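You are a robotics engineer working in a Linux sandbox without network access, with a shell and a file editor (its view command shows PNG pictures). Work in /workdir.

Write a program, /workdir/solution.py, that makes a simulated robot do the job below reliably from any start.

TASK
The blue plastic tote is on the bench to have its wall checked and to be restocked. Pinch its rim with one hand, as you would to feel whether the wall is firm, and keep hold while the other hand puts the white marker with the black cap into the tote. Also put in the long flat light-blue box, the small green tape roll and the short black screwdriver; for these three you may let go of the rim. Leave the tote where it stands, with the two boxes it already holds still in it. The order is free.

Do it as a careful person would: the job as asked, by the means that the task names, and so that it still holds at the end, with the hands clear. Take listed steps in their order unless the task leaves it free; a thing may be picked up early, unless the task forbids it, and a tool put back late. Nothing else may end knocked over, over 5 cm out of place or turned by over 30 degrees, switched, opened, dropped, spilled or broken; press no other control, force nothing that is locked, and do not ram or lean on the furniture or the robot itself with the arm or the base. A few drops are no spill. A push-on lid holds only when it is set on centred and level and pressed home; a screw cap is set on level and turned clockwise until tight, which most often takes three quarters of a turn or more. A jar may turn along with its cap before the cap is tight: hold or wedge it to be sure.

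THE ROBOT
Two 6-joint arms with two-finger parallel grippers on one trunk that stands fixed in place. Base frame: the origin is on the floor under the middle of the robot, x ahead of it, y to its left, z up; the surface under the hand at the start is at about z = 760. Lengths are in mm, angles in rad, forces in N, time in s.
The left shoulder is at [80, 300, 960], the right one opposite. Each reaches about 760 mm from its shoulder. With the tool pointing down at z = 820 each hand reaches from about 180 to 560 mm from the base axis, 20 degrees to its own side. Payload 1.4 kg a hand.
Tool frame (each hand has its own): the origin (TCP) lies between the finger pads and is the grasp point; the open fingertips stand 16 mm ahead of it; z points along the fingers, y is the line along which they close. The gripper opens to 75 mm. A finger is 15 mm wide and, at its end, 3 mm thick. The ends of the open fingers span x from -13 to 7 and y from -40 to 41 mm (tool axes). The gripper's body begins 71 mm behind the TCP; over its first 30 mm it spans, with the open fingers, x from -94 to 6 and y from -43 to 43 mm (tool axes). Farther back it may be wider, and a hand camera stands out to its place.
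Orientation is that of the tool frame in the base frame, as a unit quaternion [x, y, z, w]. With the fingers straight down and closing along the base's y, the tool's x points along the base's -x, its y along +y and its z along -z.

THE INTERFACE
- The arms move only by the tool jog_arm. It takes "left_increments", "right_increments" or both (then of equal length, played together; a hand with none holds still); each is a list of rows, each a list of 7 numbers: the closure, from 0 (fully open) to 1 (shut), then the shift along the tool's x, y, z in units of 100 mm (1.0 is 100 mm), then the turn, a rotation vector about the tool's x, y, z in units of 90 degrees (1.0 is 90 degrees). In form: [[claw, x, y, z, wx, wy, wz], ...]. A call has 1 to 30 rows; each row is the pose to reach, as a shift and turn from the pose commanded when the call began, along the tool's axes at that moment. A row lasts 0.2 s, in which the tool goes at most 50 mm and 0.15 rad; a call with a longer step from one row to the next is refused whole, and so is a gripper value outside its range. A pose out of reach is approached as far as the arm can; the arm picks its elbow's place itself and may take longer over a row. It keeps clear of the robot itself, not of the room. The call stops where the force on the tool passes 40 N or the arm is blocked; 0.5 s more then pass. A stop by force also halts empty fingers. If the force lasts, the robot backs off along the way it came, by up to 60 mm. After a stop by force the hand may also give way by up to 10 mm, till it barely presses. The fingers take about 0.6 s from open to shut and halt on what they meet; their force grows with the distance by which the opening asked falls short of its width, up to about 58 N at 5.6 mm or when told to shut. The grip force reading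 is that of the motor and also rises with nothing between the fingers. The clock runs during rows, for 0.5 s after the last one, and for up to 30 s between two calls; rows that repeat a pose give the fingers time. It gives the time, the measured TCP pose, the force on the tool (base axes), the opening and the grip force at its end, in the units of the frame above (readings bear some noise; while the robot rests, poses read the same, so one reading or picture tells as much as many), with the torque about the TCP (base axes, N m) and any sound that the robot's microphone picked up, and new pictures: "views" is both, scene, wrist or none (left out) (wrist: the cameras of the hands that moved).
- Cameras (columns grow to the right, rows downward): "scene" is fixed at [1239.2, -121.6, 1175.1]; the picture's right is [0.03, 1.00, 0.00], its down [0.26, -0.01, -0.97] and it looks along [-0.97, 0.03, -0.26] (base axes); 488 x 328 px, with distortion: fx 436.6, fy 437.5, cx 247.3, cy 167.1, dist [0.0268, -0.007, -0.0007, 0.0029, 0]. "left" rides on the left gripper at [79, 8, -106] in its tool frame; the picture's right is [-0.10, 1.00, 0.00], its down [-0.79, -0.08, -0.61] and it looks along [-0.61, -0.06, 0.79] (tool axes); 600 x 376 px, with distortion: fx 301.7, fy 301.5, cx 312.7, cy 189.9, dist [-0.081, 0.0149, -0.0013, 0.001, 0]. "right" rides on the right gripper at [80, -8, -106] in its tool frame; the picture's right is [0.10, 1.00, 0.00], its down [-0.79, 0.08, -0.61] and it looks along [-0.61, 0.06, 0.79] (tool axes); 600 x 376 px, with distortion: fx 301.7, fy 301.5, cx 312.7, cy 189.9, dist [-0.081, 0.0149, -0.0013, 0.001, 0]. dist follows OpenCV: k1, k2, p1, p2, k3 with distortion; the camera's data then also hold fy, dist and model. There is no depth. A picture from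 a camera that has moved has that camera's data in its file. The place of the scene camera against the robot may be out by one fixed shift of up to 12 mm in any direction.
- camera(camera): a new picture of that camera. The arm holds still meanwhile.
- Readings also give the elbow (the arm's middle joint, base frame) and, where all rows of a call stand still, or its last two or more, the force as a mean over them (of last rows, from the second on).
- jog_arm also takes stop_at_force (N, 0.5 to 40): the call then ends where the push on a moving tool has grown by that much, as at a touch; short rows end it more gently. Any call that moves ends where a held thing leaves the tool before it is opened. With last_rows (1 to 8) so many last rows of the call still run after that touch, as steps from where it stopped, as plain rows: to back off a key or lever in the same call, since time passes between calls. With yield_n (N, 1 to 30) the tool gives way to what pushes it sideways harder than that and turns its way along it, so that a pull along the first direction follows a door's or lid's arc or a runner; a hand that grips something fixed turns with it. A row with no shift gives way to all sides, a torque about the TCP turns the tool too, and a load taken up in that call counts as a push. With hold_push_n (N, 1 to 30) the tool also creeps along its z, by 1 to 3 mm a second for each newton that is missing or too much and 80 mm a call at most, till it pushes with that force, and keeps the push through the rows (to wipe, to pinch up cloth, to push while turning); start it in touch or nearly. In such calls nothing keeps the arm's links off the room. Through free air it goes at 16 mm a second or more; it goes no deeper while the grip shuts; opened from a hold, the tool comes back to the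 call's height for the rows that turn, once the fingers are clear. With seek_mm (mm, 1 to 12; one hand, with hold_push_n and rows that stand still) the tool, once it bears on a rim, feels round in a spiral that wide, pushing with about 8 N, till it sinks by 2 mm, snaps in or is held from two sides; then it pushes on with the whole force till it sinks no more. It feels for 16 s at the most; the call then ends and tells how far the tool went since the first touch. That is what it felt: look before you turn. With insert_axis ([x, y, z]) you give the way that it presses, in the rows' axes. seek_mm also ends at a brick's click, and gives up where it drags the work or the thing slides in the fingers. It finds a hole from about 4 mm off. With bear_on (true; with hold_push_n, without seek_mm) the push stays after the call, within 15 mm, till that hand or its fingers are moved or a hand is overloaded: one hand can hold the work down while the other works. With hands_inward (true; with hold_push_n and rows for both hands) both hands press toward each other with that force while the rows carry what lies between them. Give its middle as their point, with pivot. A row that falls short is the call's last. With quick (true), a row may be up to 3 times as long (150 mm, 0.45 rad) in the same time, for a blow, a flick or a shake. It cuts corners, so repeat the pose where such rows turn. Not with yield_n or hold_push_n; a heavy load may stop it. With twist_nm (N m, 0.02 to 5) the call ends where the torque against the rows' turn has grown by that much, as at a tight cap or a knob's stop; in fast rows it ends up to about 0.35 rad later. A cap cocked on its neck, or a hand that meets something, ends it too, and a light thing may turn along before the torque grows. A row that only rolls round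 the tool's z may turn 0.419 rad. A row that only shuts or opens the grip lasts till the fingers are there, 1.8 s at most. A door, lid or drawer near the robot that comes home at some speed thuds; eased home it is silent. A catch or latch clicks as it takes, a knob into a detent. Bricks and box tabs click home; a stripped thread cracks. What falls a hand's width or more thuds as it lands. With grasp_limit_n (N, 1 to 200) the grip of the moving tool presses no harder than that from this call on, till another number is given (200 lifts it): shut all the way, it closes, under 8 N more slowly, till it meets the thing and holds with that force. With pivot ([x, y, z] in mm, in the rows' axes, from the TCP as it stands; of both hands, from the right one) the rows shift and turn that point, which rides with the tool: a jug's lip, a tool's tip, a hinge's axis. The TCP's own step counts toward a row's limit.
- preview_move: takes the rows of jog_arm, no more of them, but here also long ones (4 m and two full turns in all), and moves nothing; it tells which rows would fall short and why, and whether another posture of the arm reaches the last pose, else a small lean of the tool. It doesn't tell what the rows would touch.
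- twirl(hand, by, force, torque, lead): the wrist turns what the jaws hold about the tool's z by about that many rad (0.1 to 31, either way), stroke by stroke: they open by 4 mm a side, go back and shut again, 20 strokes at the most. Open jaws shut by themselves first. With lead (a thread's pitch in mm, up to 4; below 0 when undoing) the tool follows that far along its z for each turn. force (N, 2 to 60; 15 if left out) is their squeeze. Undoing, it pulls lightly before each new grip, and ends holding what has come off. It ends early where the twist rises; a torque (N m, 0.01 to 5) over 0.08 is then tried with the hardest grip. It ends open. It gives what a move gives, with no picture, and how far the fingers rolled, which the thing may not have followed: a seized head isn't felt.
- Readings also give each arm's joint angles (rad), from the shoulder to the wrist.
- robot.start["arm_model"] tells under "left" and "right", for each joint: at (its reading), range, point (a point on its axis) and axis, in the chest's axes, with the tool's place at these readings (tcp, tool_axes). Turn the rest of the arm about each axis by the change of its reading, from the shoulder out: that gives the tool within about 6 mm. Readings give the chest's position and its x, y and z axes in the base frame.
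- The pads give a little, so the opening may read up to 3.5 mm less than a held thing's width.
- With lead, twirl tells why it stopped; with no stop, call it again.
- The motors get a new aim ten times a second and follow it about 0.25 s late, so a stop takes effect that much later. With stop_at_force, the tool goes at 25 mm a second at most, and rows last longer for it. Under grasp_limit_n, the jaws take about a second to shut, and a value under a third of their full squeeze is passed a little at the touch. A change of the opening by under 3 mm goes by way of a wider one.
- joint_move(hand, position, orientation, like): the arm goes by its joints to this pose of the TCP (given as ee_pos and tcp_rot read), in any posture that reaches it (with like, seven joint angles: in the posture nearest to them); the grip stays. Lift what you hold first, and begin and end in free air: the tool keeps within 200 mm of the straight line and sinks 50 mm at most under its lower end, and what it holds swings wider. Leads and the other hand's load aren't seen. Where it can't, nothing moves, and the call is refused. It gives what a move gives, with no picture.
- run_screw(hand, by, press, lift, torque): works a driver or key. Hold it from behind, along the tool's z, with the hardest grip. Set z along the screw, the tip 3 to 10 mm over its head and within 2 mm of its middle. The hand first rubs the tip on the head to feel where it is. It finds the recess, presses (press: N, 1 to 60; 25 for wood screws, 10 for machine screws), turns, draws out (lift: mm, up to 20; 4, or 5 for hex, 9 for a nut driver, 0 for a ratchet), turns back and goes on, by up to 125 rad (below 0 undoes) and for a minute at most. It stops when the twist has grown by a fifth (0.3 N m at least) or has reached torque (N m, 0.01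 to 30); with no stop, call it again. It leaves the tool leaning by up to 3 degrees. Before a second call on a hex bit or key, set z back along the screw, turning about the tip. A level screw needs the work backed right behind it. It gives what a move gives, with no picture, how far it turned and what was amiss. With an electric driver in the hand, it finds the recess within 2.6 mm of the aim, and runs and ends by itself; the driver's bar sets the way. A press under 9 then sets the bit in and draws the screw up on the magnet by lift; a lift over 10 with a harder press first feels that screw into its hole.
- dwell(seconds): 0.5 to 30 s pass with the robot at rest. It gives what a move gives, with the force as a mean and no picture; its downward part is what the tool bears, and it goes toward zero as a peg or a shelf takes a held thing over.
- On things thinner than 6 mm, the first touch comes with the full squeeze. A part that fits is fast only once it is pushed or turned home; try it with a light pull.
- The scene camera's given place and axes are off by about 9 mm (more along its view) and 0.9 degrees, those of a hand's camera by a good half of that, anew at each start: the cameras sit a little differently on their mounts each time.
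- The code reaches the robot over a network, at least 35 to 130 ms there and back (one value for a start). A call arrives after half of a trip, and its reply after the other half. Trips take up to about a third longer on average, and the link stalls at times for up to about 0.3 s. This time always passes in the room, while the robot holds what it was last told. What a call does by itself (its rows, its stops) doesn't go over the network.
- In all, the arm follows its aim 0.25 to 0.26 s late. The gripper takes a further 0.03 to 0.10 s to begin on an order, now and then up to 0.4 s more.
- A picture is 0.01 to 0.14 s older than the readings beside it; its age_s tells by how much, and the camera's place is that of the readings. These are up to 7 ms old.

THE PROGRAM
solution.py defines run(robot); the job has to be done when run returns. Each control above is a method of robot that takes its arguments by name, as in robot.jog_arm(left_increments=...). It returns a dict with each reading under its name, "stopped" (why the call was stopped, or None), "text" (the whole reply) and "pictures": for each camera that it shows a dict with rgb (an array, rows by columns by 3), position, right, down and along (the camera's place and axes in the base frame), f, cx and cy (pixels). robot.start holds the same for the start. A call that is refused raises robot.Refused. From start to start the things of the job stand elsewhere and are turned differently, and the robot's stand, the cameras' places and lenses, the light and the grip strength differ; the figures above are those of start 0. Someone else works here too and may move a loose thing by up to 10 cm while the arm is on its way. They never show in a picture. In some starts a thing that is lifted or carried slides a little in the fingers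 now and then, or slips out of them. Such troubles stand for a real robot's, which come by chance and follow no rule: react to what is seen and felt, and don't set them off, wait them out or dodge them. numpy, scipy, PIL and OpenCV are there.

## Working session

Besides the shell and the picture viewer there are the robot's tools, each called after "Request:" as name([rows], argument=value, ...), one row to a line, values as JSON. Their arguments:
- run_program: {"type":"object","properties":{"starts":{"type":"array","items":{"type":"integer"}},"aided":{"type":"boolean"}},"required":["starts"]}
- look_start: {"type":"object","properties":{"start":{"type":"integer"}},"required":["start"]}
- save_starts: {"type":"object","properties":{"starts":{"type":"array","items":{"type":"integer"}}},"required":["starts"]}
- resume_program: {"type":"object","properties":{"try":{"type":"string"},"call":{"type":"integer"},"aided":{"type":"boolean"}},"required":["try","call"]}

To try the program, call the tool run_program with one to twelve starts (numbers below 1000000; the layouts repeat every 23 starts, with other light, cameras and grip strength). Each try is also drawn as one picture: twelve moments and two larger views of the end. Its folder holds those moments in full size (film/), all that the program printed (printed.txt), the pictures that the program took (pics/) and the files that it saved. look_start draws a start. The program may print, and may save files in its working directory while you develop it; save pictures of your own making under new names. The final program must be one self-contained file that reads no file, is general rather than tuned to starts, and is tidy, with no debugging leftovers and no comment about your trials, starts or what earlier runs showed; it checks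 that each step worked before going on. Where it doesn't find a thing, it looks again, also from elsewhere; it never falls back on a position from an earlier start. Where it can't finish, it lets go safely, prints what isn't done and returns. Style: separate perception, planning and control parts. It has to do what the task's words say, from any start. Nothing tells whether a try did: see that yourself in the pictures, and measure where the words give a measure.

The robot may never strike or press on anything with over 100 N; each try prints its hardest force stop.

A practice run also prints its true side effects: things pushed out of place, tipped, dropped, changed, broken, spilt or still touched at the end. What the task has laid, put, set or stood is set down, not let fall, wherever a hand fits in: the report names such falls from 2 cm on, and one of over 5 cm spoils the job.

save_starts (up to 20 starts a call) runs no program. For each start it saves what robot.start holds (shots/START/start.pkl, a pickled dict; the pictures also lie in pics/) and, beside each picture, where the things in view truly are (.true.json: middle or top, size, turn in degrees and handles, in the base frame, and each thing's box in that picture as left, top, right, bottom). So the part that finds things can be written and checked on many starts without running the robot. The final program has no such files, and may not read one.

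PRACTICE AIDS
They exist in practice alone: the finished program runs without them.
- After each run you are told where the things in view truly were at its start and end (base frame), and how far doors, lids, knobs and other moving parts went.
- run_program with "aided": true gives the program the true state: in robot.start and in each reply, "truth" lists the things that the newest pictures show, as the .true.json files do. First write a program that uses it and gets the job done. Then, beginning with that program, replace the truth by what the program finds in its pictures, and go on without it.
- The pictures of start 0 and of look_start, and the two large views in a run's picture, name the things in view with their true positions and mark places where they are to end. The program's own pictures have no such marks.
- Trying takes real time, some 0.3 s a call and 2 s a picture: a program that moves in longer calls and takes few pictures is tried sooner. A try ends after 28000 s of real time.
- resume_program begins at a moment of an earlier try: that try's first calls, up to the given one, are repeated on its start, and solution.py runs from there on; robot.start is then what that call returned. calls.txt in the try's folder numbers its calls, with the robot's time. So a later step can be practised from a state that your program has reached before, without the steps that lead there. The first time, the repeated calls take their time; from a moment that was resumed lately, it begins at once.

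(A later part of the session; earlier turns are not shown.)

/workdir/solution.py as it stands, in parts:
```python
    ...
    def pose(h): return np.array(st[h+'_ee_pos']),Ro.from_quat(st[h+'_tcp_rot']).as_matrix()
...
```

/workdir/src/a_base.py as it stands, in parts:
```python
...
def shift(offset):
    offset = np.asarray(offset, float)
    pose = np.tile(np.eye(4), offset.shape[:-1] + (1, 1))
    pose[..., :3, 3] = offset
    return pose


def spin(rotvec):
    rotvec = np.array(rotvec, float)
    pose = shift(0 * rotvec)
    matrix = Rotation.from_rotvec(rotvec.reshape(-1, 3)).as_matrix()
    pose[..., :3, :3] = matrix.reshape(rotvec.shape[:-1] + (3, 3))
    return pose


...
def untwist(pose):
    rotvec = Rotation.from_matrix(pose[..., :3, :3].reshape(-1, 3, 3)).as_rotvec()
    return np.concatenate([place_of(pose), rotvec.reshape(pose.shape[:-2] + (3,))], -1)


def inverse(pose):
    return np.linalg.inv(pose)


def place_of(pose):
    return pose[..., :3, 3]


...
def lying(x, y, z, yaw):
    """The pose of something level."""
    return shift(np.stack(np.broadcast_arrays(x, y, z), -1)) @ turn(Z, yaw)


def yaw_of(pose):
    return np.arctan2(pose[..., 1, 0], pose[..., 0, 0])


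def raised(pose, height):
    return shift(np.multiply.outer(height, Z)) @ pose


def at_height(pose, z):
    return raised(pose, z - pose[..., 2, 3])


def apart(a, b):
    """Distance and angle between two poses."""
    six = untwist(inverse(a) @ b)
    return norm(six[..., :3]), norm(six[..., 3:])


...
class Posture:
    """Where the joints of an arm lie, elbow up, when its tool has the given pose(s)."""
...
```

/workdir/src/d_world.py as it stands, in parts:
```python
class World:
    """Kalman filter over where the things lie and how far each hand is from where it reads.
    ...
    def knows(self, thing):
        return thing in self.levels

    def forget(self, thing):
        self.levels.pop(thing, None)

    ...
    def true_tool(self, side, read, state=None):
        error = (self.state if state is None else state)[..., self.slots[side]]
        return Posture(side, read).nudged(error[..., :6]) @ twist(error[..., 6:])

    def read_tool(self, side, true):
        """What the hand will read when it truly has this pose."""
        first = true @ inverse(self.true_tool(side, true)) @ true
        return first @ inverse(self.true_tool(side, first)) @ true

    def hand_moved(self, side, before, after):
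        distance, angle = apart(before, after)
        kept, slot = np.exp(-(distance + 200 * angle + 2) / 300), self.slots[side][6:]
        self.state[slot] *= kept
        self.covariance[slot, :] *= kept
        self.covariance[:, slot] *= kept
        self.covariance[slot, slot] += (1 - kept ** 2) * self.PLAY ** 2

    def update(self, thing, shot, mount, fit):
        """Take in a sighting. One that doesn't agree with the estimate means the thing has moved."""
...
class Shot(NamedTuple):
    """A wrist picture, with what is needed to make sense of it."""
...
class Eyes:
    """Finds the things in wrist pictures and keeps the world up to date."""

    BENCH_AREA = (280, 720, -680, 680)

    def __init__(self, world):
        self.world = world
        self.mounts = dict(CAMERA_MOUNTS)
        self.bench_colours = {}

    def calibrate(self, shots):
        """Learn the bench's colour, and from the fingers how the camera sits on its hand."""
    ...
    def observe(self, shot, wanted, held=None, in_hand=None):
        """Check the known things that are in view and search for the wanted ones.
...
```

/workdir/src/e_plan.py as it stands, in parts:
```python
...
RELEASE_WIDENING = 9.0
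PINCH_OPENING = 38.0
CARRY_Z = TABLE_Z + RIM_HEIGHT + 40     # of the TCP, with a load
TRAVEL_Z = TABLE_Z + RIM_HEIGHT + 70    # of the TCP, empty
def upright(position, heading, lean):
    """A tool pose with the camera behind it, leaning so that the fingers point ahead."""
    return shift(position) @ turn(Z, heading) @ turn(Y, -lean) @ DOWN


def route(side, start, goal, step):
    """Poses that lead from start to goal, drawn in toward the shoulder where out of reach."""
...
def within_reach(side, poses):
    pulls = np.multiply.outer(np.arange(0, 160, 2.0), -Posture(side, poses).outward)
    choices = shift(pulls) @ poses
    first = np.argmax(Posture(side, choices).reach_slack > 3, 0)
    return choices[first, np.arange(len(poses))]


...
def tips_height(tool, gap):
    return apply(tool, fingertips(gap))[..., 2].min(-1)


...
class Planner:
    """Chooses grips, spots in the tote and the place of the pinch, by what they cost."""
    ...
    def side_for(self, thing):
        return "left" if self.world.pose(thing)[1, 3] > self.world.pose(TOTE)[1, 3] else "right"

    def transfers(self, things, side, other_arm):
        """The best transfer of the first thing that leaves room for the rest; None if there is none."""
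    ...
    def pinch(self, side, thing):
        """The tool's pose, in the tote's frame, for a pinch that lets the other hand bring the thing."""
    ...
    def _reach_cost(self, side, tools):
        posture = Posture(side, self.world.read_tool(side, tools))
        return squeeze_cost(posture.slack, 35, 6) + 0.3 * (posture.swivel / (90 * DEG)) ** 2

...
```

```bash
cd /workdir; cat > src/f_act.py <<'EOF'
# ======================================================================================
# Control
# ======================================================================================

class Setback(Exception):
    """A step didn't work out; it can be tried again."""


class Hands:
    """Moves the arms. The poses that go in and out are true ones, as far as the world knows."""

    STEP = 30.0     # mm a row

    def __init__(self, robot, world):
        self.robot, self.world = robot, world
        self.readings = dict(robot.start)
        self.closure = {side: 0.0 for side in SIDES}

    def read(self, side):
        rotvec = Rotation.from_quat(self.readings[f"{side}_tcp_rot"]).as_rotvec()
        return shift(self.readings[f"{side}_ee_pos"]) @ spin(rotvec)

    def tool(self, side):
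        return self.world.true_tool(side, self.read(side))

    def gap(self, side):
        return self.readings[f"{side}_finger_gap"]

    def spheres(self, side):
        return Posture(side, self.tool(side)).spheres(self.gap(side))

    def move(self, side, *goals, gap=None, step=STEP, **options):
        """Go through the poses in turn; tells why the move was stopped, if it was."""
        if gap is not None:
            self.closure[side] = 1 - gap / FULL_GAP
        poses = [self.read(side)]
        for goal in within_reach(side, self.world.read_tool(side, np.array(goals))):
            poses.extend(route(side, poses[-1], goal, step))
        for first in range(0, len(poses) - 1, 30):
            rows = untwist(inverse(poses[first]) @ np.array(poses[first + 1:first + 31]))
            stopped = self._jog(side, rows, **options)
            if stopped:
                return stopped
        return None

    def settle(self, side, goal, tolerance, **options):
        """Correct the pose until the soft joints have brought the tool close to the goal."""
        for _ in range(4):
            distance, angle = apart(self.tool(side), goal)
            if distance < tolerance and angle < tolerance * DEG:
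                break
            stopped = self.move(side, goal, **options)
            if stopped:
                return stopped
        return None

    def open_to(self, side, gap):
        self.closure[side] = 1 - min(gap, FULL_GAP) / FULL_GAP
        self._jog(side, np.zeros((2, 6)))

    def close(self, side, force):
        self.closure[side] = 1.0
        self._jog(side, np.zeros((4, 6)), grasp_limit_n=force)

    def shot(self, side):
        self._jog(side, np.zeros((1, 6)), views="wrist")
        return Shot(side, self.readings["pictures"][side], self.read(side), self.gap(side),
                    self.spheres(OTHER[side]))

    def _jog(self, side, twists, views="none", **options):
        rows = np.c_[np.full(len(twists), self.closure[side]), twists / np.repeat([100, 90 * DEG], 3)]
        before = self.read(side)
        reply = self.robot.jog_arm(**{f"{side}_increments": rows.tolist()}, views=views, **options)
        self.readings.update(reply)
        self.world.hand_moved(side, before, self.read(side))
        return reply["stopped"]


class Job:
    ATTEMPTS = 6
    GRIP_FORCE = 25
    PINCH_FORCE = 15
    TOUCH_FORCE = 18
    # Places to look from: x, y (toward the hand's own side), z, heading (likewise), lean.
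    SURVEY = [(300, 340, 1030, 25, 15), (370, 290, 1030, 0, 24), (300, 200, 1030, -35, 22)]
    SWEEP = [(260, 400, 980, 15, 5), (430, 440, 970, 10, 25), (440, 240, 970, -10, 25),
             (260, 180, 980, -20, 5)]
    REST = (280, 340, 1000, 0, 12)

    def __init__(self, robot):
        self.world = World()
        self.eyes = Eyes(self.world)
        self.planner = Planner(self.world)
        self.hands = Hands(robot, self.world)
        self.pinching = None        # the side that holds the rim
        self.stowed = []

    # ---- the whole job

    def do(self):
        self.survey()
        for thing in GOODS:
            for _ in range(self.ATTEMPTS):
                try:
                    self.stow(thing)
                    self.stowed.append(thing)
                    break
                except Setback as setback:
                    print(f"{thing.name}: {setback}")
            self.let_go_of_rim()

    def stow(self, thing):
        self.find(TOTE)
        self.find(thing)
        side = OTHER[self.pinching] if self.pinching else self.planner.side_for(thing)
        if thing is MARKER and not self.pinching:
            self.pinch_rim(OTHER[side])
        elif not self.pinching:
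            self.rest(OTHER[side])
        later = [other for other in GOODS[GOODS.index(thing) + 1:] if self.world.knows(other)]
        transfer = self.planner.transfers([thing] + later, side, self.hands.spheres(OTHER[side]))
        if transfer is None:
            self.rest(side)
            self.let_go_of_rim()
            self.world.forget(thing)
            raise Setback("there is no way to take it up and bring it into the tote")
        self.pick_up(transfer)
        self.set_down(transfer)

    # ---- looking

    def go_to_station(self, side, station):
        x, y, z, heading, lean = station
        sign = SIDES[side]
        goal = upright([x, y * sign, z], heading * sign * DEG, lean * DEG)
        if apart(self.hands.tool(side), goal)[0] > 25:
            self.travel(side, goal, gap=FULL_GAP)

    def rest(self, side):
        self.go_to_station(side, self.REST)

    def look(self, side, *wanted):
        return self.eyes.observe(self.hands.shot(side), wanted)

    def missing(self):
        return [thing for thing in (TOTE,) + GOODS if not self.world.knows(thing)]

    def survey(self):
        for side in SIDES:
            self.hands.open_to(side, FULL_GAP)
            shots = []
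            for station in self.SURVEY:
                self.go_to_station(side, station)
                shots.append(self.hands.shot(side))
            self.rest(side)
            self.eyes.calibrate(shots)
            for shot in reversed(shots):
                self.eyes.observe(shot, self.missing())

    def find(self, thing):
        """Look round with each free hand until the thing's place is known."""
        for side in SIDES:
            if side == self.pinching or self.world.knows(thing):
                continue
            if not self.pinching:
                self.rest(OTHER[side])
            for station in self.SURVEY + self.SWEEP:
                self.go_to_station(side, station)
                if thing in self.look(side, thing):
                    break
        if not self.world.knows(thing):
            raise Setback(f"the {thing.name} wasn't found")

    def confirm(self, side, thing, expected):
        """Look again; the thing must still be about where the plan took it to be."""
        if thing not in self.look(side, thing):
            self.world.forget(thing)
            self.rise(side)
            raise Setback(f"the {thing.name} isn't where it was")
        distance, angle = apart(expected, self.world.pose(thing))
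        if distance > 20 or angle > 10 * DEG:
            self.rise(side)
            raise Setback(f"the {thing.name} lies {distance:.0f} mm from where it was thought to be")

    # ---- moving

    def rise(self, side, height=TRAVEL_Z):
        tool = self.hands.tool(side)
        if tool[2, 3] < height - 10:
            self.hands.move(side, at_height(tool, height))

    def travel(self, side, goal, gap):
        self.rise(side)
        stopped = self.hands.move(side, goal, gap=gap)
        if stopped:
            raise Setback(f"the {side} hand was stopped on its way: {stopped}")

    def reach_for(self, side, thing, grip, opening, depth):
        """Bring the open fingers down round a thing, looking at it on the way."""
        expected = self.world.pose(thing)
        self.travel(side, at_height(expected @ grip, TRAVEL_Z + 20), gap=FULL_GAP)
        self.confirm(side, thing, expected)
        self.hands.move(side, at_height(self.world.pose(thing) @ grip, TRAVEL_Z), gap=opening)
        self.hands.move(side, raised(self.world.pose(thing) @ grip, depth + 15))
        self.confirm(side, thing, expected)
        goal = self.world.pose(thing) @ grip
        self.hands.settle(side, raised(goal, depth + 5), 2.0)
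        self.hands.move(side, goal, stop_at_force=self.TOUCH_FORCE)
        self.confirm(side, thing, expected)
        goal = self.world.pose(thing) @ grip
        self.hands.settle(side, goal, 1.5, stop_at_force=self.TOUCH_FORCE)
        distance = apart(self.hands.tool(side), goal)[0]
        if distance > 5:
            self.rise(side)
            raise Setback(f"the fingers stopped {distance:.0f} mm short of the {thing.name}")

    # ---- the rim

    def pinch_rim(self, side):
        grip = self.planner.pinch(side, MARKER)
        if grip is None:
            self.world.forget(MARKER)
            raise Setback("no place on the rim leaves room for the other hand")
        self.rest(OTHER[side])
        self.reach_for(side, TOTE, grip, PINCH_OPENING, 16)
        self.hands.close(side, self.PINCH_FORCE)
        self.pinching = side
        if not self.rim_is_held():
            self.let_go_of_rim()
            raise Setback("the fingers didn't close on the rim")

    def rim_is_held(self):
        return self.pinching and 3 < self.hands.gap(self.pinching) < 18

    def let_go_of_rim(self):
        side, self.pinching = self.pinching, None
        if side:
            self.hands.open_to(side, PINCH_OPENING)
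            self.rest(side)

    # ---- the things

    def holds(self, side, thing):
        return thing.width - 9 < self.hands.gap(side) < thing.width + 5

    def check_hold(self, side, thing):
        if not self.holds(side, thing):
            self.hands.open_to(side, thing.opening)
            self.rise(side)
            raise Setback("it isn't between the fingers")

    def pick_up(self, transfer):
        thing, side = transfer.thing, transfer.side
        self.reach_for(side, thing, transfer.grip, thing.opening, thing.height)
        self.hands.close(side, self.GRIP_FORCE)
        self.check_hold(side, thing)
        self.world.forget(thing)
        self.hands.move(side, at_height(self.hands.tool(side), CARRY_Z))
        self.check_hold(side, thing)

    def set_down(self, transfer):
        thing, side = transfer.thing, transfer.side
        goal = self.world.pose(TOTE) @ transfer.spot @ inverse(transfer.in_hand)
        self.hands.move(side, at_height(goal, CARRY_Z))
        self.check_hold(side, thing)
        shot = self.hands.shot(side)
        in_hand = self.eyes.in_hand(shot, thing, transfer.in_hand)
        self.eyes.observe(shot, [TOTE], thing, in_hand)
        goal = self.world.pose(TOTE) @ transfer.spot @ inverse(transfer.in_hand)
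        gap = thing.width + RELEASE_WIDENING
        goal = raised(goal, max(0, TABLE_Z + STOCK_HEIGHT + 1 - tips_height(goal, gap)))
        self.hands.settle(side, raised(goal, 32), 2.5)
        self.check_hold(side, thing)
        self.hands.move(side, goal, stop_at_force=self.TOUCH_FORCE)
        self.hands.settle(side, goal, 2.0, stop_at_force=self.TOUCH_FORCE)
        self.check_hold(side, thing)
        self.world.put(thing, self.hands.tool(side) @ transfer.in_hand, TABLE_Z + STOCK_HEIGHT)
        self.hands.open_to(side, gap)
        self.hands.move(side, raised(self.hands.tool(side), 30), step=12)
        self.hands.move(side, at_height(self.hands.tool(side), TRAVEL_Z + 20), gap=FULL_GAP)
        self.look(side, thing)

    def withdraw(self):
        """Leave both hands empty and clear."""
        self.let_go_of_rim()
        for side in SIDES:
            self.rest(side)


def run(robot):
    job = Job(robot)
    try:
        job.do()
    except (Setback, robot.Refused) as trouble:
        print(f"Stopped early: {trouble}")
    job.withdraw()
    left_out = [thing.name for thing in GOODS if thing not in job.stowed]
    print("Not in the tote: " + ", ".join(left_out) if left_out else "All four things are in the tote.")
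EOF
cat > src/z_dev.py <<'EOF'


# ---------------- DEV HARNESS (not in the final program) ----------------
import pickle, traceback
np.set_printoptions(suppress=True, precision=1, linewidth=200)
_NAMES={TOTE:'blue tote',MARKER:'marker pen',BOX:'nozzle strip box',TAPE:'insulating tape',SCREWDRIVER:'stubby screwdriver'}
_LOG={'calls':[],'obs':[],'inhand':[]}; _TRUTH={}; _LINES=[]
def _say(*a): _LINES.append(' '.join(str(x) for x in a))
class _Rec:
    def __init__(s,robot):
        s.robot=robot; s.start=robot.start; s.Refused=robot.Refused; s.note(robot.start); s.n=0
    def note(s,r):
        for t in r.get('truth') or []: _TRUTH[t['name']]=t
    def jog_arm(s,**k):
        r=s.robot.jog_arm(**k); s.note(r); s.n+=1
        _LOG['calls'].append((k,r))
        h='left' if 'left_increments' in k else 'right'; rows=np.array(k[h+'_increments'])
        _say(f"  #{s.n} t{r['time_s']:.1f} {h[0]} n{len(rows)} d{rows[-1,1:4]*100} {'F' if 'stop_at_force' in k else ''} -> {r[h+'_ee_pos']} gap {r[h+'_finger_gap']} ff {r[h+'_finger_force']} F {r[h+'_contact_force']}", r['stopped'] or '', *[l for l in r['text'].split('\n') if ':' not in l[:34] or 'ound' in l])
        return r
def _tp(thing):
    t=_TRUTH.get(_NAMES[thing])
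    return None if t is None else (lying(t['centre'][0],t['centre'][1],t['foot_top_z'][0],t['yaw']*DEG))
_search=search
def search(view,camera,thing,level,area):
    if not CHEAT: return _search(view,camera,thing,level,area)
    P=_tp(thing)
    if P is None or abs(P[2,3]-level)>20: return []
    c=_search(view,camera,thing,level,(P[0,3]-40,P[0,3]+40,P[1,3]-40,P[1,3]+40))
    c=[x for x in c if thing.round or abs(np.sin((yaw_of(x[0])-yaw_of(P))/(1 if thing is TOTE else 2)))<.2]
    return c[:1]+[(at_height(P,level),1)]
_sight=Eyes._sight; _efit=Eyes._fit; _FITS=[]
def _fit2(view,camera,thing,pose):
    f=_efit(view,camera,thing,pose); _FITS.append(f); return f
Eyes._fit=staticmethod(_fit2)
def _sight2(s,view,shot,thing,level,wanted):
    _FITS.clear(); r=_sight(s,view,shot,thing,level,wanted)
    if r or (wanted and _FITS):
        e=''
        if r:
            W=s.world.pose(thing); e=f"at {W[:2,3]} {yaw_of(W)/DEG:.0f}"
            if _tp(thing) is not None: e+=f" err {W[:2,3]-_tp(thing)[:2,3]} {((yaw_of(W)-yaw_of(_tp(thing)))/DEG+90)%180-90:.1f}"
        _say('     ','SEE' if r else 'no ',thing.name[:8],int(level),e,'|',*[f"s{f.support:.2f} v{f.in_view:.2f} st{f.strain:.1f};" for f in _FITS])
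    return r
Eyes._sight=_sight2
_obs=Eyes.observe
def _obs2(s,shot,wanted,held=None,in_hand=None):
    before=(s.world.state.copy(),s.world.covariance.copy(),{k.name:v for k,v in s.world.levels.items()})
    t0=s.world.true_tool(shot.side,shot.read)
    r=_obs(s,shot,wanted,held,in_hand)
    t1=s.world.true_tool(shot.side,shot.read); d=untwist(inverse(shot.read)@t1); c=untwist(inverse(t0)@t1)
    _say(f"    obs{len(_LOG['obs'])} {shot.side} hand err {d[:3]} {d[3:]/DEG} change {c[:3]} {c[3:]/DEG}")
    tr=next((r_.get('truth') for _,r_ in _LOG['calls'][::-1] if r_.get('pictures',{}).get(shot.side) is shot.picture),None)
    _LOG['obs'].append(dict(shot=tuple(shot),wanted=[t.name for t in wanted],held=held and held.name,in_hand=in_hand,before=before,tool=t1,mount=s.mounts[shot.side],bench=s.bench_colours[shot.side],
        poses={t.name:s.world.pose(t) for t in s.world.levels},seen=[t.name for t in r],truth=tr))
    return r
Eyes.observe=_obs2
_ih=Eyes.in_hand
def _ih2(s,shot,thing,guess):
    r=_ih(s,shot,thing,guess); d=untwist(inverse(guess)@r) if r is not None else None
    _say('    in hand',thing.name,*(('none',) if d is None else (d[:3],d[3:]/DEG)))
    _LOG['inhand'].append(dict(shot=tuple(shot),thing=thing.name,guess=guess,result=r,mount=s.mounts[shot.side],bench=s.bench_colours[shot.side]))
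    return r
Eyes.in_hand=_ih2
def _wrap(name):
    f=getattr(Job,name)
    def g(s,*a,**k):
        extra=''
        if a and isinstance(a[0],Transfer):
            t=a[0]; tool=s.world.pose(TOTE)@t.spot@inverse(t.in_hand)
            extra=f"{t.thing.name} {t.side} cost {t.cost:.1f} spot {t.spot[:2,3]} {yaw_of(t.spot)/DEG:.0f} tilt {np.arccos(min(1,-tool[2,2]))/DEG:.0f} slack {Posture(t.side,tool).slack:.0f} goal {place_of(tool)}"
        _say('==',name,extra)
        try: return f(s,*a,**k)
        except Setback as e: _say('!!',e); raise
    setattr(Job,name,g)
for _n in ('survey','pinch_rim','pick_up','set_down','let_go_of_rim','withdraw'): _wrap(_n)
_run=run
def run(robot):
    try: _run(_Rec(robot))
    except Exception: print(traceback.format_exc())
    finally:
        open('trace.txt','w').write('\n'.join(_LINES)+'\n'); pickle.dump(_LOG,open('log.pkl','wb'))
EOF
cat > build.sh <<'EOF'
#!/bin/bash
# build.sh final | dev | cheat
cd /workdir
cat src/[a-y]_*.py > solution.py
if [ "$1" = dev ]; then echo "CHEAT=False" >> solution.py; cat src/z_dev.py >> solution.py; fi
if [ "$1" = cheat ]; then echo "CHEAT=True" >> solution.py; cat src/z_dev.py >> solution.py; fi
python -c "import solution" && wc -l solution.py
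EOF
chmod +x build.sh; sed -i 's/squeeze_cost(posture.slack, 35, 6)/squeeze_cost(posture.slack, 28, 5)/' src/e_plan.py; ./build.sh cheat
```

```text
1344 solution.py
```

Request:
run_program(starts=[2], aided=true)

```text
start 2: the program ran to its end; ended at 245 s after 164 calls; force stops 0; side effects: none; picture: runs/005_start2/film.png
truly, at the start (base frame, mm): marker pen middle [390.0, -279.0, 769.0], turned -176.0 degrees; blue tote middle [436.0, 27.0, 804.0], turned -148.0 degrees; nozzle strip box middle [398.0, 342.0, 770.0], turned -33.0 degrees; insulating tape middle [604.0, 454.0, 769.0], turned -72.0 degrees; stubby screwdriver middle [463.0, -467.0, 776.0], turned 162.0 degrees; lint-free foam pad middle [635.0, -325.0, 776.0]; filter box middle [478.0, 41.0, 795.0], turned -58.0 degrees; tool drawer middle [480.0, 360.0, 609.0], slid to 0.0 (shut 0.0, open 340.0); swab box middle [399.0, 4.0, 795.0], turned -58.0 degrees; blue print button middle [685.0, -212.0, 788.0], slid to -0.0 (shut 0.0, open 4.0); proof printer power switch middle [750.0, -212.0, 790.0], turned to 90.0 degrees (shut 0.0, open 90.0); bench scale middle [720.0, -470.0, 769.0], turned -90.0 degrees; lab beaker middle [770.0, -330.0, 807.0], turned -90.0 degrees; proof head middle [792.0, 260.0, 865.0], slid to 0.0 (shut 0.0, open 350.0); rubber stamp middle [630.0, -615.0, 799.0], turned -90.0 degrees; proof sheet middle [740.0, 80.0, 782.0], its own corners [[686.0, 153.0, 782.0], [689.0, 5.0, 782.0], [794.0, 7.0, 782.0], [791.0, 155.0, 782.0]], 100% lying open
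truly, at the end (base frame, mm): marker pen middle [440.0, 14.0, 831.0], turned -58.0 degrees; blue tote middle [437.0, 26.0, 804.0], turned -149.0 degrees; nozzle strip box middle [472.0, 48.0, 836.0], turned -59.0 degrees; insulating tape middle [360.0, 58.0, 835.0], turned -44.0 degrees; stubby screwdriver middle [417.0, -35.0, 842.0], turned -61.0 degrees; filter box middle [480.0, 40.0, 795.0], turned -59.0 degrees; swab box middle [395.0, 0.0, 795.0], turned -58.0 degrees; lint-free foam pad middle [635.0, -325.0, 776.0]; tool drawer middle [480.0, 360.0, 609.0], slid to 0.0 (shut 0.0, open 340.0)
truly, parts that move: tool drawer slides from 0 (shut) to 340 (open) mm: 0 at the start, 0 to 0 on the way, 0 at the end; blue print button slides from 0 (shut) to 4 (open) mm: -0 at the start, -0 to -0 on the way, -0 at the end; proof printer power switch turns from 0 (shut) to 90 (open) degrees: 90 at the start, 90 to 90 on the way, 90 at the end; proof head slides from 0 (shut) to 350 (open) mm: 0 at the start, 0 to 0 on the way, 0 at the end; cartridge drawer slides from 0 (shut) to 340 (open) mm: 0 at the start, 0 to 0 on the way, 0 at the end; tape drawer slides from 0 (shut) to 340 (open) mm: 0 at the start, 0 to 0 on the way, 0 at the end; bench scale tare button slides from 0 (shut) to 2 (open) mm: -0 at the start, -0 to -0 on the way, -0 at the end
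marker: the marker lies 66 mm from where it was thought to be
marker: the marker isn't where it was
screwdriver: the screwdriver isn't where it was
All four things are in the tote.
```

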